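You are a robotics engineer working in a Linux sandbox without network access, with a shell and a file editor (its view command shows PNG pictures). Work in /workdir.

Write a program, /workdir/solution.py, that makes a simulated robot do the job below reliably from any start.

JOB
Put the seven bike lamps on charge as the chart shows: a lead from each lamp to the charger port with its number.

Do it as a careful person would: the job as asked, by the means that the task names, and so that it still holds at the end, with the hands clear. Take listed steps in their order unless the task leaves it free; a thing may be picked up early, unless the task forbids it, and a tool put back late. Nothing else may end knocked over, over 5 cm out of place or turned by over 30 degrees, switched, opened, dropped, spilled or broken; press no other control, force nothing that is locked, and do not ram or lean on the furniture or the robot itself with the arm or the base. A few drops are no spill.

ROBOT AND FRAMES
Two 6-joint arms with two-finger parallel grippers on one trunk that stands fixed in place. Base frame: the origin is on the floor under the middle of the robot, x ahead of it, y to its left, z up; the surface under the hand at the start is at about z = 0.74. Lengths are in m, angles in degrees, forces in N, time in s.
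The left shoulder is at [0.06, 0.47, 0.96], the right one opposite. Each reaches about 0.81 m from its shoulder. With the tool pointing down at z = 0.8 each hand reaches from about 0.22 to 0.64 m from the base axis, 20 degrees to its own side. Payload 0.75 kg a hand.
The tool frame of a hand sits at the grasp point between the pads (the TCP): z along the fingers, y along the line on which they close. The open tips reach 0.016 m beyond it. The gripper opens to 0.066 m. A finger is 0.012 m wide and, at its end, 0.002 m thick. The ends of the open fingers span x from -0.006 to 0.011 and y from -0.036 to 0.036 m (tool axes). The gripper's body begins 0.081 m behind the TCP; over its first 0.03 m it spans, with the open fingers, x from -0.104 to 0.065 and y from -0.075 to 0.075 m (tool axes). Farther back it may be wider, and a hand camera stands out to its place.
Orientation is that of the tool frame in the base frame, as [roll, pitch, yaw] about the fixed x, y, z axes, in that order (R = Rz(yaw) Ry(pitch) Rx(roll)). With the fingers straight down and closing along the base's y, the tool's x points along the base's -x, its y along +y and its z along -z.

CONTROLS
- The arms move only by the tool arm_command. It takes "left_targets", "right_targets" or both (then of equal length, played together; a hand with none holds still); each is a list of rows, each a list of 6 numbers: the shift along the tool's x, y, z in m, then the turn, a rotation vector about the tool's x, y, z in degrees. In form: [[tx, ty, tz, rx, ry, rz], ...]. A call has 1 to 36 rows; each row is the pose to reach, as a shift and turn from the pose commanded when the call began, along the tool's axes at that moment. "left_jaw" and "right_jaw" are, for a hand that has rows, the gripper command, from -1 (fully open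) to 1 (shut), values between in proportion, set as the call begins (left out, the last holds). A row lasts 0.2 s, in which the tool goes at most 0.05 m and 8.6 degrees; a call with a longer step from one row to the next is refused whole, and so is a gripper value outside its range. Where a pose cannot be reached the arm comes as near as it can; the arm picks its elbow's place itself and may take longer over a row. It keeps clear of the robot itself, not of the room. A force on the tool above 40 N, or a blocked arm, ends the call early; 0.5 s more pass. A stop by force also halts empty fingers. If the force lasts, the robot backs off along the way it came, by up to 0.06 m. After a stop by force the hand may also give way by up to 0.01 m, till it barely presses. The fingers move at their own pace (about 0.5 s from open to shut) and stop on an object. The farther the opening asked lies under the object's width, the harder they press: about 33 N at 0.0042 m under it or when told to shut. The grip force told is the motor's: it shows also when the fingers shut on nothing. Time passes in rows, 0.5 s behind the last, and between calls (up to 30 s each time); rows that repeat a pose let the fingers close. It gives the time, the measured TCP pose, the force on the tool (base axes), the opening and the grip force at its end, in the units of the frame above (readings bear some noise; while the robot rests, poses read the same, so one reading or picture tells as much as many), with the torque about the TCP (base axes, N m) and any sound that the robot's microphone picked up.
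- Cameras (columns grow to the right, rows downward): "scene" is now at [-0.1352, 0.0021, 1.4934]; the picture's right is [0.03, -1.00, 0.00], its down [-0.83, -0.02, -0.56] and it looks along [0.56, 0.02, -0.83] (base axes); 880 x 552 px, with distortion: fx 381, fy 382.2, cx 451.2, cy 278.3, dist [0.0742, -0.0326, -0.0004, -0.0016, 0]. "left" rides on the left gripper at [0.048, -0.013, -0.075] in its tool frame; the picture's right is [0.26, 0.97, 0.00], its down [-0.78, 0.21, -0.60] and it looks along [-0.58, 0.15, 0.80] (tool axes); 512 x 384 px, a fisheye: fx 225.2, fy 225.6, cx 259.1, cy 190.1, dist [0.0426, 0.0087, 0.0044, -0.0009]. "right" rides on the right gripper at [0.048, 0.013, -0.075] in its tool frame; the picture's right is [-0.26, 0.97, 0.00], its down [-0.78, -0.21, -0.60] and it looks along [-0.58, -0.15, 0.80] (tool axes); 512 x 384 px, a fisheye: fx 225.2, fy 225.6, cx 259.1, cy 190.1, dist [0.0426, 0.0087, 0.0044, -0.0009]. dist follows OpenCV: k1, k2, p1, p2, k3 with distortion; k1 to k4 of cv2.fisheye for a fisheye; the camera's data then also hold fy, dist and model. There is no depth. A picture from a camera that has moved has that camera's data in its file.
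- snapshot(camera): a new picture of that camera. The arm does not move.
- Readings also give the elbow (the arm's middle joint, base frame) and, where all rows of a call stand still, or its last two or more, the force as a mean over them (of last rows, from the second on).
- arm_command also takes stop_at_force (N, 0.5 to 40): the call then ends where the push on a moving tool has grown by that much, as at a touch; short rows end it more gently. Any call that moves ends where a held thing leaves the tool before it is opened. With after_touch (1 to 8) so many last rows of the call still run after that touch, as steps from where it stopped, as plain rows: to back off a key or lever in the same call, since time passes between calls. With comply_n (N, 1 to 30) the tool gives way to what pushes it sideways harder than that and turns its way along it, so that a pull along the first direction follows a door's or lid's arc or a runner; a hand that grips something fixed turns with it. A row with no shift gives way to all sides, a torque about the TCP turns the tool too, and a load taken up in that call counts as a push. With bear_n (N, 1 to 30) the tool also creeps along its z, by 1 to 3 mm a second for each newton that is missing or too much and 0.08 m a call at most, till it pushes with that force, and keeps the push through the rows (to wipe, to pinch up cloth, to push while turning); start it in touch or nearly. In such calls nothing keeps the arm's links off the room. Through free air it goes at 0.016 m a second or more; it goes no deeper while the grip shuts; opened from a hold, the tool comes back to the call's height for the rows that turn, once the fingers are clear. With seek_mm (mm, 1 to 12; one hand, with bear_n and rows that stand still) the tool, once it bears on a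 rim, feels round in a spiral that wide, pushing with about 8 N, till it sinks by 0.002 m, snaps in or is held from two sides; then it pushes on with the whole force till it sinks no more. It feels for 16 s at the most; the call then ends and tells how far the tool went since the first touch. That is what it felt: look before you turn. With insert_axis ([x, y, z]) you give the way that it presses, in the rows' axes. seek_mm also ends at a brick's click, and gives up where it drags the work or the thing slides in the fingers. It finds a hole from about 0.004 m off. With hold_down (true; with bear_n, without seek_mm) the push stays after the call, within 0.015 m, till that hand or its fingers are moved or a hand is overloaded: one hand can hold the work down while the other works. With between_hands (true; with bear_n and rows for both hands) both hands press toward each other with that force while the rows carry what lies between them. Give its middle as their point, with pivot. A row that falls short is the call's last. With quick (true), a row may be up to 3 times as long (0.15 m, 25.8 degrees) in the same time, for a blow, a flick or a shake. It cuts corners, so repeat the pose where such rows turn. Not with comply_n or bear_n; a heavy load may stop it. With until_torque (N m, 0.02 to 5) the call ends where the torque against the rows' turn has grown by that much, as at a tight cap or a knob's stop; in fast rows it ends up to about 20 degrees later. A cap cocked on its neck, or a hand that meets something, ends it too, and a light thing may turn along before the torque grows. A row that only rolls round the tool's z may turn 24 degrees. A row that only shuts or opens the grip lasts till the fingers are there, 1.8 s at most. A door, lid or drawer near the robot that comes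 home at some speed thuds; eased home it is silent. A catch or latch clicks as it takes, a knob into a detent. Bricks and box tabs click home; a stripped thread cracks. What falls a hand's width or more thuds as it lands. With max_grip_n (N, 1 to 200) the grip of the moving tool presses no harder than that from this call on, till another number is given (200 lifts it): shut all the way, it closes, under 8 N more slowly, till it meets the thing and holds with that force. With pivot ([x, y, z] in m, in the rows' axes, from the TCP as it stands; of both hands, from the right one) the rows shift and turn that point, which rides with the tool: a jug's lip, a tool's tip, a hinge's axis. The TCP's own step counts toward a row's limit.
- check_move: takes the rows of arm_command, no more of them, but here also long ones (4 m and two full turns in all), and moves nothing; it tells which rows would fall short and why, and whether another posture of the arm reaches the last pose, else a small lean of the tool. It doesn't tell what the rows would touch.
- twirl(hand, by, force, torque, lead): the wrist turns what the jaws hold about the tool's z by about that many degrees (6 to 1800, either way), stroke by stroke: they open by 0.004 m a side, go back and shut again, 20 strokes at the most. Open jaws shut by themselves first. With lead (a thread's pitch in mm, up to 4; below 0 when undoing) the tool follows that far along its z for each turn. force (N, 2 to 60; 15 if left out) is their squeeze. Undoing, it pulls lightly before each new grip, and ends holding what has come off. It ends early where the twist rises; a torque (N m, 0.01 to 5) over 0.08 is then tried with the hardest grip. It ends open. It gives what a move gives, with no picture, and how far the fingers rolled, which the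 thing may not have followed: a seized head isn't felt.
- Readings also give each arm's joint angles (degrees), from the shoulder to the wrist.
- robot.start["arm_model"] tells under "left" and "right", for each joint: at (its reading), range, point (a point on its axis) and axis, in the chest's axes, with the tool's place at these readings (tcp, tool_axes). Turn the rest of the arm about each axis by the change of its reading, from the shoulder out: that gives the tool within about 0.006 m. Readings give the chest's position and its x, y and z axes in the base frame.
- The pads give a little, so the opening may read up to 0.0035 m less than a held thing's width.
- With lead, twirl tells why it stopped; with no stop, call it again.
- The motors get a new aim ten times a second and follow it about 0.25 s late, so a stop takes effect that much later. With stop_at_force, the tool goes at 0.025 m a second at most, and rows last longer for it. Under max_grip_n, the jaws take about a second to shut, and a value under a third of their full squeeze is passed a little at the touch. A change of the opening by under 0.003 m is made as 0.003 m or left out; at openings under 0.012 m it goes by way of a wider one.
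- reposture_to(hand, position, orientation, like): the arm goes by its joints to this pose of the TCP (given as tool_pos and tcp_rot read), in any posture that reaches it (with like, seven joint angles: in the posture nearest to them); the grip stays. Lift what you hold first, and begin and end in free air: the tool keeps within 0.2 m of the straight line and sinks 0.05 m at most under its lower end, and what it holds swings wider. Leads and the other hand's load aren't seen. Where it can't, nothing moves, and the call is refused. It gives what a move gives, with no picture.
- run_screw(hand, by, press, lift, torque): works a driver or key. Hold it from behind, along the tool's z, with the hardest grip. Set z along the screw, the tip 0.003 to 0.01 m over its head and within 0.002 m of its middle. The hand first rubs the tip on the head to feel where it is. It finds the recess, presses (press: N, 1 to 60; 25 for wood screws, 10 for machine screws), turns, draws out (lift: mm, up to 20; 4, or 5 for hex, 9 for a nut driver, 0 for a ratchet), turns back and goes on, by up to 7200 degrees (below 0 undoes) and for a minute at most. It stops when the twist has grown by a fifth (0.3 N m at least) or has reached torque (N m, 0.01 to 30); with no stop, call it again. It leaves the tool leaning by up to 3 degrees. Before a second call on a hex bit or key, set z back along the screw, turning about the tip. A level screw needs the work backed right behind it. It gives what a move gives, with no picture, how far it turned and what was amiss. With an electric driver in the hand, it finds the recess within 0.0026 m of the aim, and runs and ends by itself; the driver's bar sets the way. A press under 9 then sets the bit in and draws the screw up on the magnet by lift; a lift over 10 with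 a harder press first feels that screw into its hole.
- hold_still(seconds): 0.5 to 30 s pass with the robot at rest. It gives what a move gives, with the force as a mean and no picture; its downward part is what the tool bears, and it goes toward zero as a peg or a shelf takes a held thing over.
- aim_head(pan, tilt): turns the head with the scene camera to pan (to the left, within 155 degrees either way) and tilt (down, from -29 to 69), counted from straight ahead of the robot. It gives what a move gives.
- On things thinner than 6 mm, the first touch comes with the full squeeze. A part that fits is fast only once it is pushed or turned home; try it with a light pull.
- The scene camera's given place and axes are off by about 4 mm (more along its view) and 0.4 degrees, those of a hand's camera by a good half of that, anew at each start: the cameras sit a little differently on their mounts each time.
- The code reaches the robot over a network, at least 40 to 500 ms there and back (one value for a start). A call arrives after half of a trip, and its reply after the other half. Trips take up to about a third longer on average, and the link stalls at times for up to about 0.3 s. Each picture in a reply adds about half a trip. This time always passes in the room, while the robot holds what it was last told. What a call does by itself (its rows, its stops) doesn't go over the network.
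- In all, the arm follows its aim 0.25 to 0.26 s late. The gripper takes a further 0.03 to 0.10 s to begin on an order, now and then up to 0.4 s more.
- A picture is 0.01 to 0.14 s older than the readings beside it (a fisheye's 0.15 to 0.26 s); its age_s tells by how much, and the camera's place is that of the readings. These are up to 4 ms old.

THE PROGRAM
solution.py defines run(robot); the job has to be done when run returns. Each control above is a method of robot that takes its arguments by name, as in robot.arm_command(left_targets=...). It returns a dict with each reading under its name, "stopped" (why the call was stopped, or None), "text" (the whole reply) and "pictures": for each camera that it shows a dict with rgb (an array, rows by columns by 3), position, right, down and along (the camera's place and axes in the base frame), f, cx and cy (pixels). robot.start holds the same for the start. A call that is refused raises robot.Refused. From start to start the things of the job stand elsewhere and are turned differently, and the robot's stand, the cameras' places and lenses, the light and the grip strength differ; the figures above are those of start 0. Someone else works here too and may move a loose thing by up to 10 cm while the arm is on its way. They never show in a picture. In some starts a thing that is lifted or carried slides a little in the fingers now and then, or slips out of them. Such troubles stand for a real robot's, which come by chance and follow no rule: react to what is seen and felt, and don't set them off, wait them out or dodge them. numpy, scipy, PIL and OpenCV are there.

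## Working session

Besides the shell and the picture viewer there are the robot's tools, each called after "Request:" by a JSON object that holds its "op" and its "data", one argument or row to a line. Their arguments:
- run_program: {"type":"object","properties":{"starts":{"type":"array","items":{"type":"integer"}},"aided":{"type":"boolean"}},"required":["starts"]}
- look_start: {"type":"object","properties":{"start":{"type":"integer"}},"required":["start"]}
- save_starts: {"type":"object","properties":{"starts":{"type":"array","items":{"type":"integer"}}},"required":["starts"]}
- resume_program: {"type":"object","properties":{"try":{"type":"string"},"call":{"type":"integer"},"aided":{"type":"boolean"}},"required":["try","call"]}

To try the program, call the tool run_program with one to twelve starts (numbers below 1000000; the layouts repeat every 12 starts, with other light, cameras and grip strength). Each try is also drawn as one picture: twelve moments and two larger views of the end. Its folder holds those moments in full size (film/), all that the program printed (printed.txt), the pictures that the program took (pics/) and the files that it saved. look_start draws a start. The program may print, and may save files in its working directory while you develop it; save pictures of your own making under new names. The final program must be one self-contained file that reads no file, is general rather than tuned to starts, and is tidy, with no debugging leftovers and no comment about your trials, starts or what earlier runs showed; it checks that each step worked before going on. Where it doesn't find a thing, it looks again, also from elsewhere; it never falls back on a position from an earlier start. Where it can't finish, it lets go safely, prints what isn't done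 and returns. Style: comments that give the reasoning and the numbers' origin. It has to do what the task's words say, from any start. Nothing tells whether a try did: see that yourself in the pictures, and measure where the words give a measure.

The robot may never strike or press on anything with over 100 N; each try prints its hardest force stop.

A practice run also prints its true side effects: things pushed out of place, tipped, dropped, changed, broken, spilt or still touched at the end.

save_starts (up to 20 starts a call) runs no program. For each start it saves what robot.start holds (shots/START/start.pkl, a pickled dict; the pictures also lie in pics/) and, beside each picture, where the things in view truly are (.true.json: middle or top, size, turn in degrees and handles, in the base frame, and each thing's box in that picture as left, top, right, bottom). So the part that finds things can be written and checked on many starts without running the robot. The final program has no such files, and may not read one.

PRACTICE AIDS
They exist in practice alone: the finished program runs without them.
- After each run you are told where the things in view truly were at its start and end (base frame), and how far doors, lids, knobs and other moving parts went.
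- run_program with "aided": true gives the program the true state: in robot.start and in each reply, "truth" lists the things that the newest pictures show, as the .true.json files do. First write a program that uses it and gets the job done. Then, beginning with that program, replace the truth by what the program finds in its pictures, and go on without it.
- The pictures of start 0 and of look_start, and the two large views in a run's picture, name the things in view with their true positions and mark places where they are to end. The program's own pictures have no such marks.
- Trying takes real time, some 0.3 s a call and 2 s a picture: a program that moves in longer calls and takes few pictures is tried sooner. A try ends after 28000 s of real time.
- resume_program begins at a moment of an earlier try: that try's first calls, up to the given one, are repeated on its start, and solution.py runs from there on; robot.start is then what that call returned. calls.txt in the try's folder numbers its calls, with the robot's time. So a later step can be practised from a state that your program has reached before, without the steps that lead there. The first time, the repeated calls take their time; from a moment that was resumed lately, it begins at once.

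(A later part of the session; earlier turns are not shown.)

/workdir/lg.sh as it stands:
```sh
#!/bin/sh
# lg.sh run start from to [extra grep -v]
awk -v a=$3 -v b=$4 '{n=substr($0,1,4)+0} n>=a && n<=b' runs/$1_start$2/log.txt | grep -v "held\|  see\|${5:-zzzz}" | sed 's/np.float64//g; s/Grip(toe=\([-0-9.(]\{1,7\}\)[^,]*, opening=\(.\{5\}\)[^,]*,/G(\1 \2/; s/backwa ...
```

```bash
cd /workdir && cat src/8_job.py | sed -n 420,900p
```

```text
                p, R = grip_pose(on_table(end.place), end.place[2], grip)
                if not self.blocked(p, R, grip.opening):
                    there = 0 if wish is None else min(hand.strain(*grip_pose(on_table((p[0], wish)), self.station.heading, grip)), 10)
                    unsure = 4 * end.misses + 100 * end.adrift + 3 * (end is lead.plugs[1])
                    options.append((hand.strain(p, R) + there + ((lean - 22) / 12) ** 2 + 6 * backward + (5 * MM - toe) / (8 * MM) + unsure, end, hand, grip))
        cost, plug, hand, grip = min(options, key=lambda option: option[0], default=(np.inf, plug, None, None))
        if np.isinf(cost):
            raise GiveUp(f'a {plug.kind.name} plug lies out of reach')
        goal = np.clip(self.station.origin[1], *sorted(self.span(lead))) if wish is None else wish
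        if whole and abs(goal - plug.place[1]) > 0.15:
            self.look_down(self.station.origin[0] - 0.13, goal)
        camera = self.hover(hand, plug, grip)
        if camera is None:
            return False
        toes = np.roll([5, 11, -1, 16, -14, -24, -35], -plug.misses)
        grips = [grip._replace(toe=(toe - 10 * grip.backward) * MM, opening=plug.kind.width + more * MM) for toe in toes for more in (14, 9, 5)]
        grip, in_the_way = self.clearest(camera, plug, grips)
        if in_the_way > 25 and (self.may_restart(lead) or whole and not plug.partner.misses):
            self.rise(hand)
            if not whole:
                raise GiveUp(f'a {plug.kind.name} plug is hemmed in')
        elif self.take(hand, plug, grip) is not None:
            self.lay_down(hand, plug, grip, whole, wish)
            return True
        plug.misses += 1
        return False

    # ---- plugging in
    def sight(self, hand, plug, held):
        """Where the plug sits in the fingers now, or None if it has left them. Black on black shows nothing new."""
        if hand.gap() < plug.kind.width - 4 * MM:
            return None
        camera = self.look(hand, skip=[plug.socket] if self.miss(hand.pose(), plug, held)[0] < 0.016 else []).placed(*hand.model.mount())
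        fit = fit_held(camera, plug.kind, held, [1.2, 0.3, 0.5, 2.5, 0.7])
        for spread, least in (([3, 0.3, 1.5, 7, 1], 0.6), ([6, 0.3, 3, 15, 1], 0.69)):
            if fit[1] < 0.68:
                wider = fit_held(camera, plug.kind, held, spread)
                fit = wider if wider[1] > (0.5 if fit[1] < 0.35 else max(fit[1] + 0.06, least)) else fit
        held = fit[0] if fit[1] > 0.5 else held
        log('  see', self.miss(hand.pose(), plug, held) * 1000, hand.marks, 't', hand.reply['time'])  #DEV
        return held

    def miss(self, pose, plug, held):
        """From the plug's tip to the socket's mouth, in the station's axes, with the tool at `pose`."""
        return MARKS[plug.socket] - self.station.local(pose[0] + pose[1] @ tip_of(plug, held))

    def facing(self, plug, held, offset, pitch=0, yaw=0):
        """The tool's pose with the plug square to the station, its tip at `offset` (station's axes) from the socket."""
        R = self.station.R @ turn('y', pitch) @ turn('z', yaw) @ held[1].T
        return self.station.world(MARKS[plug.socket] + offset) - R @ tip_of(plug, held), R

    def offer(self, hand, plug, held, aim):
        """Bring the tip from the standoff to `aim`. Gives the plug's pose in the fingers, or None if it has left them."""
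        def creep(back, gain):
            miss = self.miss(hand.pose(), plug, held) + aim
            hand.creep(self.station.R @ np.r_[miss[0] - back, gain * miss[1:]])
        hand.move(self.facing(plug, held, aim + [-0.034, 0, 0.004]), self.facing(plug, held, aim + [-0.022, 0, 0]), step=0.01)
        held = self.sight(hand, plug, held)
        if held is None or np.isinf(hand.strain(*self.facing(plug, held, aim))):
            return None
        hand.move(self.facing(plug, held, aim + [-0.011, 0, 0]), step=0.003)
        creep(4 * MM, 0.8)
        creep(0, 0.6)
        held = self.sight(hand, plug, held)
        if held is not None and np.abs(self.miss(hand.pose(), plug, held) + aim).max() > 1.5 * MM:
            creep(0, 0.8)
            log('   again', self.miss(hand.pose(), plug, held) * 1000)  #DEV
        return held

    def push_home(self, hand, plug, held):
        """Drive the plug in along the socket's axis, wobbling it about its tip so that it cannot jam, harder while it goes on in line."""
        miss = self.miss(hand.pose(), plug, held)
        aside, level = np.clip(-miss[1:], -0.7 * MM, 0.7 * MM)
        up = level
        for force, wobble in ((11, 2), (14, 2), (17, 3), (20, 3), (23, 4), (26, 3)):
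            depth = min(-miss[0], plug.kind.tongue + 2 * MM)
            steps = [(self.facing(plug, held, [depth, aside, up]), force * share) for share in (0.4, 0.7)]
            for share in np.arange(1, 8) / 7:
                pitch, yaw = wobble * np.sin(2 * np.pi * share), 0.75 * wobble * np.cos(2 * np.pi * share)
                steps.append((self.facing(plug, held, [depth + 2.5 * MM * share, aside, up], pitch, yaw), force))
            hand.press(tip_of(plug, held), self.station.inward, steps + [(self.facing(plug, held, [depth + 2.5 * MM, aside, up]), force)])
            miss = self.miss(hand.pose(), plug, held)
            log('  DRIVE', force, 'snap' if hand.snapped else 'no', miss * 1000, hand.reply[hand.side + '_wrist_force'], 'up %.1f' % (up * 1000))  #DEV
            if hand.snapped or (force > 11 and miss[0] > -3 * MM) or np.abs(miss[1:]).max() > 4 * MM:
                break
            up = np.clip(up + 0.8 * (miss[2] + level), -3 * MM, 4 * MM)
        if not hand.reply['stopped']:
            hand.press(tip_of(plug, held), self.station.inward, [(hand.pose(), 0)] * 3)

    def sticks(self, hand, plug, held):
        """Whether a plug that has not snapped home is in far enough to stay when let go."""
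        depth, aside, up = -self.miss(hand.pose(), plug, held)
        return depth > (4 if plug.socket < 7 else 5.5) * MM and abs(aside) < 1.5 * MM and abs(up) < 6 * MM

    def withdraw(self, hand, plug, held):
        """Draw the tip clear of the socket, pulling harder only while it sticks. Gives whether it is out and still held."""
        popped = hand.popped
        for force in (1, 6, 12, 18, 24, 30, 36):
            if self.miss(hand.pose(), plug, held)[0] > 3 * MM:
                break
            p, R = hand.pose()
            hand.press(tip_of(plug, held), -self.station.inward, [((p - k * 8 * MM * self.station.inward, R), k * force) for k in (0.25, 0.5, 0.75, 1, 1)])
            log('  pull', force, self.miss(hand.pose(), plug, held) * 1000)  #DEV
        heard, hand.popped = hand.popped, popped
        return hand.gap() > plug.kind.height - 2 * MM and (heard or self.miss(hand.pose(), plug, held)[0] > 3 * MM)

    def insert(self, hand, plug, held):
        """Carry the held plug to its socket and put it in. Gives whether it sits deep enough to be let go."""
        inward, standoff = self.station.inward, self.facing(plug, held, [-0.045, 0, 0.014])
        if not self.carry(hand, plug, self.route(hand, plug, standoff) + [standoff]):
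            return False
        ways = [(False, 1.2 if plug.kind is ROUND else 1.7, 0.5), (True, 2.3, 0.3), (False, 0.7, 1.2), (True, 1.5, -0.6)]
        for seek, aside, up in [ways[k] for k in (1, 0, 3, 2)] if plug.kind is ROUND else ways:
            held = self.offer(hand, plug, held, np.array([-2, hand.sign * aside, up]) * MM)
            if held is None:
                return False
            t0 = hand.reply['time']  #DEV
            miss = self.miss(hand.bear(inward, 14, seek_mm=3) if seek else hand.bear(inward, 6, rows=9), plug, held)
            log('  SEEK' if seek else '  PROBE', 'snap' if hand.snapped else 'no', miss * 1000, '%.1fs' % (hand.reply['time'] - t0))  #DEV
            if not hand.snapped and abs(miss[1]) < 1.5 * MM and (miss[0] < -2.3 * MM or plug.kind is not ROUND and abs(miss[2]) < 1.9 * MM):
                held = self.sight(hand, plug, held) if seek else held
                if held is None:
                    return False
                self.push_home(hand, plug, held)
            if hand.snapped:
                return True
            held = self.sight(hand, plug, held)
            if held is None:
                return False
            if self.sticks(hand, plug, held):
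                return True
            self.withdraw(hand, plug, held)
        return False

    def sitting(self, camera, plug):
        """How far the plug's farther corner stands out of its socket, and where its middle is; None if the picture does not show it there."""
        def pose(x):
            R = self.station.R @ turn('y', x[3]) @ turn('z', x[4])
            return self.station.world(MARKS[plug.socket] + [0, x[1] * MM, x[2] * MM]) - R[:, 0] * (BODY / 2 + x[0] * MM), R
        fits = [fit_plug(camera, plug.kind, pose, [out, 0, 0, -1, yaw], [1.8, 1, 0.3, 1.5, 2.5], 10) for out, yaw in ((1, 0), (4.5, 0), (3.5, 9), (3.5, -9))]
        x, match = max(fits, key=lambda fit: fit[1] - 0.004 * abs(fit[0][4]))
        log('  sitting', plug.kind.name, plug.socket, 'match %.2f' % match, x)  #DEV
        return Sitting(x[0] * MM + 0.015 * np.radians(max(abs(x[4]) - 2, 0)), pose(x)[0]) if match > 0.5 else None

    def empty(self, camera, socket):
        """Whether the picture shows the socket's bare mouth."""
        marks = dark_marks(camera, self.station, 0.006)
        near = np.linalg.norm(marks[:, :2] - camera.project(self.station.world(MARKS[socket])), axis=1) < 4
        return bool((near & (marks[:, 2] > 0.7 * MARK_SIZE[socket, 0])).any())

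    def release(self, hand, plug):
        """Let go of a plug that is in its socket and lift the fingers straight off it."""
        hand.grip(plug.kind.width + 7 * MM)
        p, R = hand.pose()
        hand.move((p + 0.02 * UP - 0.002 * self.station.inward, R), (p + 0.04 * UP, R), step=0.012)
        plug.place = np.r_[self.seat(plug.socket)[0][:2], self.station.heading]
        plug.snapped |= hand.snapped

    def regrip(self, hand, plug, grip, sitting, lower=0):
        """From just over a plug that is in its socket, grip it as it sits there. Gives its pose in tool axes."""
        middle = (sitting.middle if sitting else self.seat(plug.socket)[0] - 4 * MM * self.station.inward) - lower * UP
        p, R = grip_pose(middle - UP * (plug.kind.height / 2 + 1.5 * MM), self.station.heading, grip)
        hand.snapped = False
        hand.move((p + 0.014 * UP, R), gap=plug.kind.width + 10.5 * MM, step=0.01)
        hand.move((p, R), step=0.004, free=False)
        hand.grip(0.0)
        p, R = hand.pose()
        log('  regrip gap %.1f' % (hand.gap() * 1000), R.T @ (middle - p) * 1000)  #DEV
        return R.T @ (middle - p) * [1, 0, 1], R.T @ self.station.R

    def finish(self, hand, plug, grip):
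        """From just over a plug left in its socket: see that it is home, else grip it afresh, free of any cant, and push."""
        lower = 0
        for pushes in range(4):
            camera = self.look(hand, skip=[plug.socket])
            sitting = self.sitting(camera, plug)
            if sitting:
                plug.seated = sitting.out < (2.5 if hand.snapped else 1.8 if plug.snapped else 1 if pushes else -np.inf) * MM
            elif self.empty(camera, plug.socket):
                break
            else:
                plug.seated = plug.snapped and (hand.snapped or pushes > 0)
            if plug.seated:
                break
            held = self.regrip(hand, plug, grip, sitting, lower)
            if hand.gap() < plug.kind.height - 2 * MM:
                lower += 6 * MM
            elif not hand.snapped:
                if pushes < 3 and not lower:
                    self.push_home(hand, plug, held)
                if lower or pushes == 3 or not (hand.snapped or self.sticks(hand, plug, held)):
                    self.withdraw(hand, plug, held)
                    self.back_out(hand, plug, grip)
                    return
            self.release(hand, plug)
            if lower > (12 * MM if sitting else 0):
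                break
        self.rise(hand)

    def over_socket(self, plug):
        """Bring a hand just over a plug that was put in. Gives the hand and the grip for it."""
        hand = self.use(self.hand_for(plug.socket))
        lean = min((14, 20, 26), key=lambda lean: hand.strain(*self.holding(plug.socket, lean)))
        p, R = self.holding(plug.socket, lean)
        hand.move((p + 0.09 * UP, R), (p + 0.04 * UP, R), gap=plug.kind.width + 7 * MM)
        hand.snapped = False
        return hand, Grip(7 * MM, plug.kind.width + 7 * MM, lean, False)

    def revisit(self, plug):
        plug.seated, plug.adrift = False, 0.1
        hand, grip = self.over_socket(plug)
        self.finish(hand, plug, grip)

    def back_out(self, hand, plug, grip):
        plug.seated = plug.snapped = False
        plug.place, plug.adrift = np.r_[hand.pose()[0][:2], self.station.heading], 0.1
        self.lay_down(hand, plug, grip, whole=not plug.partner.seated)

    def may_restart(self, lead):
        """Whether a lead that is half in can be lifted off again: not if a later one lies on it, unless nothing else helps."""
        on_top = all(other.layer <= lead.layer for other in self.leads if other.ends_in() and other.white == lead.white)
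        return lead.ends_in() == 1 and lead.restarts < 2 + lead.setbacks // 4 and (on_top or lead.setbacks > 1)

    def restart(self, lead):
        """Take the seated end of a lead out again and lay all of it out afresh. Hanging, it loses any twist,
        and a seated plug can be gripped with no other cable near."""
        log('RESTART', lead.plugs[0].kind.name)  #DEV
        lead.restarts += 1
        plug = next(plug for plug in lead.plugs if plug.seated)
        hand, grip = self.over_socket(plug)
        held = self.regrip(hand, plug, grip, self.sitting(self.look(hand, skip=[plug.socket]), plug))
        if hand.gap() > plug.kind.height - 2 * MM and self.withdraw(hand, plug, held):
            self.back_out(hand, plug, grip)
        else:
            self.release(hand, plug)
            self.revisit(plug)

    def find(self, plug):
        """Gives the plug if it is found, else its loose other end, by which it can be drawn out from where it hides."""
        if self.locate(plug, everywhere=plug.partner.seated):
            return plug
        plug.adrift = 0.2
        if not plug.partner.seated and self.locate(plug.partner, everywhere=True):
            return plug.partner
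        raise GiveUp(f'a {plug.kind.name} plug was not found again')

    def late(self):
        return max(hand.reply['time'] for hand in self.hands) > PATIENCE

    def span(self, lead):
        return [self.seat(plug.socket)[0][1] for plug in lead.plugs]

    def make_room(self, lead):
        """Move aside the loose leads that this one would come to lie on."""
        face = self.station.origin[0]
        for other in sorted(self.loose_leads(), key=lambda other: -other.white - other.places()[0][1]):
            waits = other.white and not lead.white
            span = [y for black in self.leads if not black.white for y in self.span(black)] if waits else self.span(lead)
            if other is lead or max(covered(point, span, face) for point in strands(other.places(), 0.08)) < 0.008:
                continue
            y = np.mean(other.places(), 0)[1]
            stray = waits and y > min(span) + 0.08
            wish = max(span) + 0.135 if stray else max(span) + 0.06 if y > np.mean(span) else min(span) - 0.06
            log('ROOM', other.plugs[0].kind.name, 'stray' if stray else '', wish, [place * [1e3, 1e3, 1] for place in other.places()])  #DEV
            for _ in range(3):
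                if self.shift(self.find(other.plugs[0]), True, wish):
                    break

    def lay_ready(self, lead):
        """Lay a loose lead out afresh if it lies where its plugs cannot be taken for their sockets, or a white one with its ends crossed.
        Then draw back the plug that is to go in second if the cable would swing it under a seated one."""
        wide, end = lead.plugs
        for _ in range(3):
            hidden = any(self.find(plug) is not plug for plug in lead.plugs if plug is wide or plug.adrift > 0.04)
            awkward = max(self.lean_for(self.hand_for(plug.socket), plug.kind, plug.place, plug.socket)[0] for plug in lead.plugs) > 12
            crossed = lead.white and heading_vector((wide.place[2] + end.place[2]) / 2 + 90)[:2] @ (wide.place - end.place)[:2] < 0.005
            log('ready?', wide.kind.name, [place * [1e3, 1e3, 1] for place in lead.places()], hidden, awkward, crossed)  #DEV
            if not (hidden or awkward or crossed):
                break
            self.shift(wide, True)
        first = self.first_end(lead)
        second, way = first.partner, self.seat(first.socket)[0][1] - first.place[1]
        if any(distance(second.place, other.place) < 0.062 and way * (other.place[1] - second.place[1]) > 0 for other in self.seated()):
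            log('NUDGE')  #DEV
            self.shift(second, False)

    def connect(self, plug):
        kind, lead, hand = plug.kind, plug.lead, self.hand_for(plug.socket)
        patience = plug.topples + 2
        for attempt in range(8):
            log('== connect', kind.name, 'socket', plug.socket, 'attempt', attempt, 't', max(h.reply['time'] for h in self.hands), 'real', dev.real())  #DEV
            if dev.real() > LIMIT: raise dev.Stop()  #DEV
            if self.late() or plug.topples > patience or attempt > 4 and self.may_restart(lead):
                break
            whole, found = not plug.partner.seated, self.find(plug)
            cost, lean = self.lean_for(hand, kind, plug.place, plug.socket)
            log('lean', cost, lean)  #DEV
            if cost > 12 or found is not plug:
                self.shift(plug, whole)
                continue
            toe = 8 * MM - 0.025 * np.tan(np.radians(max(19 - lean, 0)))
            grips = [Grip(toe - back * MM, kind.width + more * MM, lean, False) for back in (0, 3, 6) for more in (14, 9, 5)]
            camera = self.hover(hand, plug, grips[0])
            if camera is None:
                continue
            grip, in_the_way = self.clearest(camera, plug, grips)
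            if in_the_way > 15 and (attempt % 3 < 2 or np.isinf(in_the_way)):
                self.shift(plug, whole)
                continue
            held = self.take(hand, plug, grip)
            if held is None:
                plug.misses += 1
                if plug.misses % 2 == 0:
                    self.shift(plug, whole)
            elif not kind.fits(hand.gap()):
                rolled = kind.on_edge and (kind.on_edge.fits(hand.gap()) or attempt > 0)
                if whole and attempt % 2 == 0 or rolled and self.may_restart(lead):
                    self.let_go(hand, grip.opening)
                    if not whole:
                        raise GiveUp(f'a {kind.name} plug does not lie flat')
                    plug.misses += 2
                    self.shift(plug, whole)
                else:
                    self.lay_down(hand, plug, grip, whole)
            else:
                lead.layer = lead.layer if plug.partner.seated else 1 + max(other.layer for other in self.leads)
                if self.insert(hand, plug, held):
                    self.release(hand, plug)
                    self.finish(hand, plug, grip)
                else:
                    may_stick = hand.gap() < kind.width - 4 * MM and self.miss(hand.pose(), plug, held)[0] < 0.04
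                    self.back_out(hand, plug, grip)
                    if may_stick:
                        self.revisit(plug)
            if plug.seated:
                self.robot.snapshot(camera='scene')  #DEV
                return
        raise GiveUp(f'a {kind.name} plug would not go in')

    def check(self):
        """Look over all the plugs that were put in, and go back to any that does not plainly sit home. Gives whether all stay in."""
        log('CHECK')  #DEV
        for hand in self.hands:
            hand.popped = False
        due = sorted(self.seated(), key=lambda plug: plug.place[1])
        doubtful = []
        while due:
            x, y = due[0].place[:2]
            camera = self.from_above(x - 0.02, y + 0.033, 0.13)
            while due and due[0].place[1] < y + 0.07:
                plug = due.pop(0)
                sitting = self.sitting(camera, plug)
                if not sitting or sitting.out > 2.2 * MM:
                    doubtful.append(plug)
        for plug in doubtful:
            log('DOUBTFUL', plug.kind.name, plug.socket)  #DEV
            self.revisit(plug)
        return all(plug.seated for plug in doubtful) and not any(hand.popped for hand in self.hands)

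    def heed_pops(self):
        """A plug that is heard to come out is looked for at once, before it can be taken for another."""
        if any(hand.popped for hand in self.hands) and not self.check():
            raise Interrupted

    def next_lead(self):
        """Share the lamps out among the leads not yet begun, and give the lead to take now: first those half in, the lowest first,
        then the black ones. One that has met with many setbacks waits for the others."""
        queue = sorted((lead for lead in self.leads if lead.ends_in()), key=lambda lead: lead.layer)
        taken = [lead.plugs[1].socket - 7 for lead in queue]
        for white, lamps in ((False, range(4)), (True, range(4, 7))):
            spans = {lamp: (self.seat(self.ports[lamp])[0][1], self.seat(7 + lamp)[0][1]) for lamp in lamps if lamp not in taken}
            for lead, lamp in plan([lead for lead in self.loose_leads() if lead.white == white], spans, self.station.origin[0]):
                lead.plugs[0].socket, lead.plugs[1].socket = self.ports[lamp], 7 + lamp
                queue.append(lead)
        log('plan', [('bw'[lead.white], round(float(lead.places()[0][1]), 2), int(lead.plugs[0].socket) + 1) for lead in queue if lead.ends_in() < 2])  #DEV
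        return min((lead for lead in queue if lead.ends_in() < 2 and lead.setbacks < 12), key=lambda lead: lead.setbacks // 4, default=None)

    def first_end(self, lead):
        """The end to put in now. A black lead that had to be begun again starts with its flat plug, as the round one may roll as it likes."""
        risks = snags(lead.places(), self.span(lead), lead.white, self.station.origin[0])
        risks[1] += 0.3 + 3 * (lead.restarts and not lead.white)
        return min(lead.plugs, key=lambda plug: np.inf if plug.seated else risks[lead.plugs.index(plug)])

    def advance(self, lead):
        """Put in one more end of this lead. What fails is tried again as things then lie."""
        for step in (self.make_room, self.lay_ready) if not lead.ends_in() else ():
            try:
                step(lead)
            except GiveUp as reason:
                print('Going on, though', reason)
        try:
            self.connect(self.first_end(lead))
        except GiveUp as reason:
            print('Setback:', reason)
            log('SETBACK', reason)  #DEV
            self.refuted = []
            if self.may_restart(lead) and not self.late():
                self.restart(lead)
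            lead.setbacks += 1

    def work(self):
        self.find_station()
        self.survey()
        while not self.late():
            with contextlib.suppress(Interrupted):
                lead = self.next_lead()
                if lead:
                    self.advance(lead)
                elif self.check():
                    return

    def leave(self):
        """Put down whatever a hand still holds, and draw both hands clear."""
        for hand in self.hands:
            if hand.shut:
                p, R = hand.pose()
                clear = np.array([min(p[0], self.station.origin[0] - 0.07), p[1], p[2]])
                if not hand.snapped:
                    hand.move((clear, R), (np.r_[clear[:2], TABLE + 0.018], R), step=0.01, free=False)
                self.let_go(hand, min(hand.gap() + 8 * MM, OPEN))
            hand.park()

    def report(self):
        done = {lead.plugs[0].socket + 1 for lead in self.leads if lead.ends_in() == 2}
        left = [str(number) for number in range(1, 8) if number not in done]
        print(f'Not done: lamp {", ".join(left)} not on charge.' if left else 'All seven lamps are on charge.')

def run(robot):
    robot = dev.begin(robot)  #DEV
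    job = Job(robot)
    try:
        job.work()
    except dev.Stop: print('time cap')  #DEV
    except Exception as reason:
        print('Stopped:', reason)
        import traceback; log(traceback.format_exc()); print(traceback.format_exc()[-600:])  #DEV
    job.leave()
    job.report()
    print('sim', int(max(h.reply['time'] for h in job.hands)), VAR, 'real', dev.real())  #DEV
    log('END', len(job.seated()), 'sim', int(max(h.reply['time'] for h in job.hands)), 'real', dev.real())  #DEV
    robot.snapshot(camera='scene')  #DEV
```

```bash
cd /workdir && cat show.py seq.py at.py fin.py; grep -n "connect\|SETBACK\|RESTART" runs/023_start114/log.txt | tail -22
```

```text
"""show.py run start idx... : pictures at those call numbers (nearest picture at or before) -> /tmp/a.png"""
import sys,dev,cv2,numpy as np
L=dev.load('runs/%s_start%s'%(sys.argv[1],sys.argv[2])); ims=[]
for i in map(int,sys.argv[3:]):
    while L[i][0]!='snapshot': i-=1
    (k,p),=L[i][2]['pictures'].items(); rgb=p['rgb']
    if k=='scene': rgb=cv2.resize(rgb[180:372,300:600] if 0 else rgb[165:390,290:590],(640,480),interpolation=cv2.INTER_CUBIC)
    else: rgb=cv2.resize(rgb,(640,480),interpolation=cv2.INTER_CUBIC)
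    rgb=np.ascontiguousarray(rgb); cv2.putText(rgb,'%d %s'%(i,k),(4,18),0,0.6,(255,0,0),2); ims.append(rgb)
n=2 if len(ims) in(2,4) else 3
while len(ims)%n: ims.append(ims[0]*0)
cv2.imwrite('/tmp/a.png',np.vstack([np.hstack(ims[k:k+n]) for k in range(0,len(ims),n)])[...,::-1])
"""seq.py run start first count : rectified scene pictures in sequence"""
import sys,dev as D,cv2,numpy as np
from w1 import top
rows=[]
run=sys.argv[1]; S=1.3; per=3
for spec in sys.argv[2:]:
    s,a,n=map(int,spec.split(':'))
    L=D.load('runs/%s_start%s'%(run,s))
    sc=[i for i,e in enumerate(L) if e[0]=='snapshot' and 'scene' in e[2]['pictures']][a:a+n]
    for i in sc:
        im=np.ascontiguousarray(top(L[i][2]['pictures']['scene'],S)); cv2.putText(im,'%s %d'%(s,i),(3,12),0,0.45,(255,0,0),1); rows.append(im)
while len(rows)%per: rows.append(rows[0]*0)
cv2.imwrite('/tmp/a.png',np.vstack([np.hstack(rows[k:k+per]) for k in range(0,len(rows),per)])[...,::-1])
"""at.py run start:callidx:n ... : n rectified scene pictures from the last one at or before that call"""
import sys,dev as D,cv2,numpy as np
from w1 import top
rows=[]; run=sys.argv[1]; S=1.3; per=3
for spec in sys.argv[2:]:
    s,a,n=map(int,spec.split(':'))
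    L=D.load('runs/%s_start%s'%(run,s))
    sc=[i for i,e in enumerate(L) if e[0]=='snapshot' and 'scene' in e[2]['pictures']]
    k=max(j for j,i in enumerate(sc) if i<=a)
    for i in sc[k:k+n]:
        im=np.ascontiguousarray(top(L[i][2]['pictures']['scene'],S)); cv2.putText(im,'%s %d'%(s,i),(3,12),0,0.45,(255,0,0),1); rows.append(im)
    del L
while len(rows)%per: rows.append(rows[0]*0)
cv2.imwrite('/tmp/a.png',np.vstack([np.hstack(rows[k:k+per]) for k in range(0,len(rows),per)])[...,::-1])
"""fin.py run idx starts... : rectified scene picture number idx of each start"""
import sys,dev as D,cv2,numpy as np
from w1 import top
rows=[]; run=sys.argv[1]; S=1.3; per=3
for s in sys.argv[3:]:
    L=D.load('runs/%s_start%s'%(run,s))
    sc=[i for i,e in enumerate(L) if e[0]=='snapshot' and 'scene' in e[2]['pictures']]
    i=sc[int(sys.argv[2])]
    im=np.ascontiguousarray(top(L[i][2]['pictures']['scene'],S)); cv2.putText(im,'%s %d'%(s,i),(3,12),0,0.45,(255,0,0),1); rows.append(im)
while len(rows)%per: rows.append(rows[0]*0)
cv2.imwrite('/tmp/a.png',np.vstack([np.hstack(rows[k:k+per]) for k in range(0,len(rows),per)])[...,::-1])
225: 320 == connect white wide socket 6 attempt 0 t 529.0 real 2413
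237: 337 == connect white wide socket 6 attempt 1 t 562.7 real 2603
254: 361 == connect small flat socket 12 attempt 0 t 596.2 real 2822
283: 404 == connect white wide socket 4 attempt 0 t 675.1 real 3226
299: 429 == connect small flat socket 13 attempt 0 t 713.4 real 3399
309: 443 == connect small flat socket 13 attempt 1 t 733.8 real 3501
316: 452 SETBACK a small flat plug does not lie flat
317: 452 RESTART white wide
343: 488 == connect white wide socket 4 attempt 0 t 821.7 real 3978
355: 510 == connect white wide socket 4 attempt 1 t 865.3 real 4177
365: 525 == connect white wide socket 4 attempt 2 t 899.4 real 4363
375: 539 == connect white wide socket 4 attempt 3 t 919.5 real 4469
385: 556 == connect white wide socket 4 attempt 4 t 954.7 real 4749
394: 568 == connect white wide socket 4 attempt 5 t 970.4 real 4808
404: 585 == connect white wide socket 4 attempt 6 t 1006.6 real 5031
423: 610 == connect small flat socket 13 attempt 0 t 1041.8 real 5156
431: 622 == connect small flat socket 13 attempt 1 t 1059.1 real 5231
437: 631 SETBACK a small flat plug does not lie flat
438: 631 RESTART white wide
452: 649 == connect small flat socket 13 attempt 0 t 1107.0 real 5498
467: 672 == connect white wide socket 4 attempt 0 t 1140.8 real 5647
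476: 686 == connect white wide socket 4 attempt 1 t 1164.6 real 5745
```

```bash
cd /workdir && W=170 ./lg.sh 023 114 385 700 | head -170; python at.py 023 114:385:12; cp /tmp/a.png /tmp/b.png
```

```text
 387 view 0.435 0.537 we(435,536,-13)0.93 st(418,452,-32)0.96
 387 ready? white wide [array([435.2, 536.2, -13.2]), array([417.5, 452.5, -32. ])] False True False
 387 -- shift ['white wide', 'small flat'] None t 631.7
 389 view 0.389 -0.018 
 391 hover left white wide G(0.005 0.027 lean=10, False) match 0.95 [ 0.1 -0.1 -1.3] at [435.3 536.1 -14.6] [0. 0.] []
 391    clear [ 0.   0.   0.   0.   0.   0.   0.   0.   0.   0.   0.   0.   1.9  1.9  1.9  0.   0.   0.  73.7 73.7 73.7] G((0.005 0.032 lean=10, False)
 394 take off [-2.9  3.3  0.3] dz 0.2 gap 17.0
 394 spot 7.0 [398.8   0.    0. ]
 395 HOIST white wide 0 True
 404 view 0.399 0.000 we(402,1,-8)0.93 we(418,-104,-26)0.66 st(419,-105,-27)0.75 we(418,-105,-26)0.66
 404    moved white wide [398.8   0.    0. ] [401.8   1.4  -8. ] 0.93
 404    moved small flat [368.8 -50.    0. ] [ 418.6 -105.3  -27.2] 0.75
 404 ready? white wide [array([401.8,   1.4,  -8. ]), array([ 418.6, -105.3,  -27.2])] False False False
 404 == connect white wide socket 4 attempt 0 t 675.1 real 3226
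 406 view 0.402 0.001 we(401,1,-7)0.93 st(419,-105,-24)0.69 st(401,-0,-9)0.61 we(418,-105,-25)0.60
 406 lean 1.6758873670824568 24
 409 hover right white wide G((0.008 0.032 lean=24, False) match 0.91 [ 0.1 -0.   1.2] at [401.4   1.   -6.2] [0. 0.] [4, 17, 18, 19]
 409    clear [0. 0. 0. 0. 0. 0. 0. 0. 0.] G((0.008 0.032 lean=24, False)
 412 take off [-0.8  1.1  0.1] dz 0.3 gap 17.4
 421   PROBE no [-2.5 -0.7  1. ] 3.7s
 422   DRIVE 11 no [-5.5 -0.   1.3] [-17.0, -6.6, 0.3] up -0.7
 423    HEARD snap
 423   DRIVE 14 snap [-10.3   0.1   1.5] [-17.1, -5.9, -0.7] up -0.1
 427   sitting white wide 4 match 0.97 [ 0.3  0.1  0.  -0.9 -0.4]
 429 plan [('w', -0.02, 5)]
 429 == connect small flat socket 13 attempt 0 t 713.4 real 3399
 431 view 0.419 -0.105 we(417,-104,-26)0.66 st(417,-104,-28)0.87 we(417,-104,-25)0.69
 431 lean 0.0 16
 433 hover right small flat G((0.0066 0.027 lean=16, False) match 0.89 [ 0.9 -0.6  4.8] at [ 417.9 -105.   -23.1] [0. 0.] []
 433    clear [ 58.7  35.4  19.6  85.   55.9  33.3 119.8  88.5  56.3] G((0.0066 0.018 lean=16, False)
 433 -- shift ['small flat'] None t 719.2
 435 hover right small flat G(0.005 0.022 lean=18, False) match 0.84 [-0.4  0.5  0. ] at [ 417.6 -104.5  -23.1] [0. 0.] []
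 435    clear [ 79.9  54.7  34.8  32.   17.9  10.  149.9 120.3  84.3   4.6   0.5   0.  105.8  94.1  81.4  30.8  30.8  30.8 159.5 158.5 149.6] G((0.016 0.022 lean=18, Fals
 438 take off [ 0.4  1.6 -0.1] dz 0.0 gap 11.8
 438 spot 1.6 [306.8 -52.    0. ]
 443 == connect small flat socket 13 attempt 1 t 733.8 real 3501
 445 view 0.307 -0.052 st(316,-65,-19)0.90
 445    moved small flat [306.8 -52.    0. ] [316.  -64.6 -18.5] 0.90
 445 lean 0.0 16
 447 hover right small flat G((0.0066 0.027 lean=16, False) match 0.88 [ 2.7 -1.7  1.9] at [318.7 -66.3 -16.7] [0. 0.] []
 447    clear [0.  0.  0.  0.  0.  0.  0.3 0.3 0.3] G((0.0066 0.027 lean=16, False)
 450 take off [-0.1  1.7  0.3] dz -0.3 gap 8.1
 452 SETBACK a small flat plug does not lie flat
 452 RESTART white wide
 454   sitting white wide 4 match 0.96 [ 0.5  0.2  0.  -1.1 -0.7]
 457   regrip gap 17.0 [ 5.6 -0.5 11.9]
 458   pull 1 [-7.6 -0.5 -0.1]
 459   pull 6 [-5.8 -0.4  0. ]
 460   pull 12 [-4.8 -0.3 -0.2]
 461    HEARD pop
 461   pull 18 [ 61.2 -42.   13.3]
 461 spot 9.7 [ 438.8 -204.     0. ]
 462 HOIST white wide 0 True
 469 plan [('w', -0.2, 5)]
 471 view 0.439 -0.204 we(432,-125,54)0.62 we(436,-206,-29)0.92 st(430,-125,56)0.86 st(437,-205,-28)0.65 st(437,-205,-28)0.65
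 471    moved white wide [ 438.8 -204.     0. ] [ 436.2 -205.7  -29.3] 0.92
 471    moved small flat [ 408.8 -254.     0. ] [ 430.4 -125.1   56.4] 0.86
 471 ready? white wide [array([ 436.2, -205.7,  -29.3]), array([ 430.4, -125.1,   56.4])] False False True
 471 -- shift ['white wide', 'small flat'] None t 785.9
 473 view 0.389 -0.018 we(433,-127,70)0.79 we(438,-210,-11)0.77 st(434,-127,70)0.87 st(437,-211,-11)0.79 we(433,-127,70)0.80 st(437,-211,-11)0.80
 475 hover right white wide G(0.005 0.027 lean=18, False) match 0.69 [ 1.1 -2.2 10.4] at [ 437.3 -207.8  -18.9] [0. 0.] [13]
 475    clear [  1.1   1.1   1.1   0.5   0.5   0.5   1.1   1.1   1.1   0.    0.    0.   15.2  13.6  12.4 399.1 316.5 263.8 197.2 165.  150.6] G((0.005 0.032 lean=18, Fals
 478 take off [-0.3  3.6  0.1] dz 0.0 gap 17.0
 478 spot 4.2 [398.8 -12.    0. ]
 479 HOIST white wide 0 True
 488 view 0.399 -0.012 we(395,-12,-20)0.88 we(412,-108,20)0.78 st(412,-109,19)0.76 st(412,-108,19)0.77
 488    moved white wide [398.8 -12.    0. ] [395.2 -12.4 -19.9] 0.88
 488    moved small flat [368.8 -62.    0. ] [ 412.2 -108.4   18.8] 0.76
 488 ready? white wide [array([395.2, -12.4, -19.9]), array([ 412.2, -108.4,   18.8])] False False False
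 488 == connect white wide socket 4 attempt 0 t 821.7 real 3978
 490 view 0.395 -0.012 we(394,-12,-19)0.90 we(412,-108,19)0.76 st(412,-109,19)0.73 st(412,-109,19)0.73
 490 lean 1.6676084566373852 24
 492 hover right white wide G((0.008 0.032 lean=24, False) match 0.79 [ 1.2 -1.   1.5] at [395.1 -13.3 -17.5] [0. 0.] [19, 20]
 492    clear [0.3 0.3 0.3 0.7 0.7 0.7 0.9 0.9 0.9] G((0.008 0.032 lean=24, False)
 495 take off [-0.4  4.  -0.6] dz 0.7 gap 19.2
 497 -- shift ['white wide', 'small flat'] None t 834.8
 499 hover right small flat G(0.005 0.022 lean=18, False) match 0.87 [  1.4   0.4 -10.6] at [ 413.8 -108.3    8.4] [0. 0.] [19, 20]
 499    clear [100.5  87.9  60.5  92.5  77.6  54.1  85.   77.4  58.   78.5  59.7  37.  230.  199.7 174.2 361.4 322.3 285.3 119.6 119.6 119.6] G((0.016 0.018 lean=18, Fals
 502 take off [-1.4  0.8  0.5] dz -0.0 gap 11.8
 502 spot 9.0 [418.8 -36.    0. ]
 503 HOIST small flat 0 True
 510 == connect white wide socket 4 attempt 1 t 865.3 real 4177
 512 view 0.389 0.014 we(405,-10,-38)0.91 st(416,-45,20)0.92
 512    moved white wide [388.8  14.    0. ] [404.6  -9.6 -38.2] 0.91
 512    moved small flat [418.8 -36.    0. ] [416.2 -44.5  19.7] 0.92
 512 lean 2.494812571599664 22
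 514 hover right white wide G((0.008 0.032 lean=22, False) match 0.83 [-0.  -1.   1.7] at [404.6 -10.6 -36.5] [0. 0.] [20]
 514    clear [0.  0.  0.  0.  0.  0.  0.8 0.8 0.8] G((0.008 0.032 lean=22, False)
 517 take off [-0.1  0.   0.2] dz -0.1 gap 19.2
 517 spot 10.2 [ 438.8 -132.     0. ]
 518 HOIST white wide 0 True
 525 == connect white wide socket 4 attempt 2 t 899.4 real 4363
 527 view 0.439 -0.132 we(438,-127,-9)0.86
 527    moved white wide [ 438.8 -132.     0. ] [ 437.5 -126.9   -9.2] 0.86
 527 lean 1.6648206637757035 24
 529 hover right white wide G((0.008 0.032 lean=24, False) match 0.51 [ 8.  -4.6 -0.4] at [ 445.5 -131.5   -9.7] [0. 0.] []
 529    clear [34.3 11.4  4.7 42.3 16.9  8.4 50.4 23.9 14.5] G((0.008 0.023 lean=24, False)
 532 take off [-5.5  5.8 -2.6] dz 4.6 gap 20.0
 534 -- shift ['white wide', 'small flat'] None t 912.6
 536 view 0.389 -0.018 we(438,-136,66)0.62 we(457,-112,-2)0.78 st(438,-136,65)0.64
 538 hover right small flat G(0.005 0.022 lean=18, False) match 0.22 [ 1.  -4.9 -5.6] at [ 409.8 -186.9   -5.6] [0. 0.] []
 539 == connect white wide socket 4 attempt 3 t 919.5 real 4469
 541 view 0.446 -0.131 we(456,-111,-8)0.88 st(456,-110,-8)0.87 st(456,-110,-7)0.84
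 541    moved white wide [ 445.5 -131.5   -9.7] [ 456.  -110.7   -8.5] 0.88
 541 lean 1.6662092543929377 24
 543 hover right white wide G((0.008 0.032 lean=24, False) match 0.81 [ 1.5 -0.6  4.8] at [ 457.4 -111.3   -3.7] [0. 0.] []
 543    clear [15.3  7.4  4.2 21.4  8.   4.8 29.8  8.3  5.1] G((0.008 0.023 lean=24, False)
 546 take off [-2.4  2.3  0.6] dz 0.4 gap 8.9
 546 spot 3.8 [398.8 -12.    0. ]
 547 HOIST white wide 0 True
 554    tip 1 [ -1.8 -26.7   2.6]
 556 == connect white wide socket 4 attempt 4 t 954.7 real 4749
 558 view 0.399 -0.012 we(390,-26,-0)0.88 we(413,-108,31)0.73 st(391,-26,-2)0.72 st(391,-26,-2)0.72
 558    moved white wide [398.8 -12.    0. ] [390.5 -25.9  -0.2] 0.88
 558 lean 1.6639701957037538 24
 560 hover right white wide G((0.008 0.032 lean=24, False) match 0.72 [-0.1 -1.2 -1.7] at [390.4 -27.1  -1.8] [0. 0.] [4, 18, 19, 20]
 560    clear [0. 0. 0. 0. 0. 0. 0. 0. 0.] G((0.008 0.032 lean=24, False)
 563 take off [-0.1 -0.  -0.1] dz 0.1 gap 8.9
 565 -- shift ['white wide', 'small flat'] None t 967.2
 567 hover right small flat G(0.005 0.022 lean=18, False) match 0.19 [-3.2  0.6 -2.9] at [365.6 -61.4  -2.9] [0. 0.] [19, 20]
 568 == connect white wide socket 4 attempt 5 t 970.4 real 4808
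 570 view 0.390 -0.027 we(389,-29,-6)0.90 we(413,-109,31)0.74 st(390,-29,-7)0.89 st(416,-113,22)0.72 st(390,-29,-6)0.90 st(415,-112,26)0.65
 570    moved small flat [368.8 -62.    0. ] [ 416.2 -112.6   22.2] 0.72
 570 lean 1.6628115409276698 24
 572 hover right white wide G((0.008 0.032 lean=24, False) match 0.68 [-0.2 -0.8  1.4] at [389.3 -29.5  -4.9] [0. 0.] [4, 18, 19, 20]
 572    clear [0. 0. 0. 0. 0. 0. 0. 0. 0.] G((0.008 0.032 lean=24, False)
 575 take off [-1.9  4.3  0.3] dz 0.5 gap 8.9
 575 spot 6.1 [418.8 -12.    0. ]
 576 HOIST white wide 0 True
 583    tip 2 [ 2.  24.6  6.9]
 585 == connect white wide socket 4 attempt 6 t 1006.6 real 5031
 587 view 0.419 -0.012 we(417,-7,-9)0.91 st(397,-73,2)0.84 st(418,-7,-8)0.63 st(418,-7,-7)0.66
 587    moved white wide [418.8 -12.    0. ] [417.4  -6.9  -8.6] 0.91
 587    moved small flat [388.8 -62.    0. ] [397.4 -73.4   2. ] 0.84
 587 lean 1.6665857979455323 24
 589 hover right white wide G((0.008 0.032 lean=24, False) match 0.92 [ 1.2 -0.3  3.9] at [418.5  -7.2  -4.7] [0. 0.] [4, 18, 19]
 589    clear [0. 0. 0. 0. 0. 0. 0. 0. 0.] G((0.008 0.032 lean=24, False)
 592 take off [-1.   3.7  0.1] dz 0.3 gap 17.0
 600    again [2.  1.9 2. ]
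 602   PROBE no [-4.3 -0.9 -0.5] 3.5s
 603   DRIVE 11 no [-7.8 -0.1 -0.7] [-13.4, -6.1, -0.1] up 0.7
 604    HEARD snap
 604   DRIVE 14 snap [-11.5  -0.   -0.2] [-16.7, -7.0, 1.1] up 0.7
 608   sitting white wide 4 match 0.96 [ 0.4  0.1  0.  -1.  -0.1]
 610 plan [('w', -0.02, 5)]
 610 == connect small flat socket 13 attempt 0 t 1041.8 real 5156
 612 view 0.397 -0.073 we(401,-82,22)0.88 st(401,-82,21)0.92 st(401,-82,23)0.92
 612    moved small flat [397.4 -73.4   2. ] [400.5 -81.7  22.7] 0.92
 612 lean 0.0 16
 614 hover right small flat G((0.0066 0.027 lean=16, False) match 0.93 [2.2 1.  0.4] at [402.8 -80.7  23.1] [0. 0.] [13, 18, 19, 20]
 614    clear [0.  0.  0.  0.3 0.3 0.3 1.4 1.4 1.4] G((0.0066 0.027 lean=16, False)
 617 take off [-2.8  1.5  0.8] dz 0.0 gap 14.1
 617 spot 0.5 [366.8 -52.    0. ]
 622 == connect small flat socket 13 attempt 1 t 1059.1 real 5231
 624 view 0.367 -0.052 we(364,-56,2)0.84 st(364,-56,1)0.89 we(364,-56,2)0.84
 624 lean 0.0 16
 626 hover right small flat G((0.0066 0.027 lean=16, False) match 0.88 [ 2.9 -0.2  3. ] at [367.1 -56.6   3.6] [0. 0.] [19, 20]
 626    clear [0. 0. 0. 0. 0. 0. 0. 0. 0.] G((0.0066 0.027 lean=16, False)
 629 take off [-0.8  1.1  0. ] dz 0.2 gap 14.1
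 631 SETBACK a small flat plug does not lie flat
 631 RESTART white wide
 633   sitting white wide 4 match 0.97 [ 0.5  0.2  0.  -1.1 -0.3]
 636   regrip gap 17.0 [ 3.1  0.1 10.4]
 637   pull 1 [-8.1 -0.1 -0.2]
 638   pull 6 [-6.3 -0.1  0.1]
 639    HEARD pop
 639   pull 12 [ 33.  -24.3   6. ]
 639 spot 8.7 [398.8 -24.    0. ]
 640 HOIST white wide 0 True
 647 plan [('w', -0.02, 5)]
```

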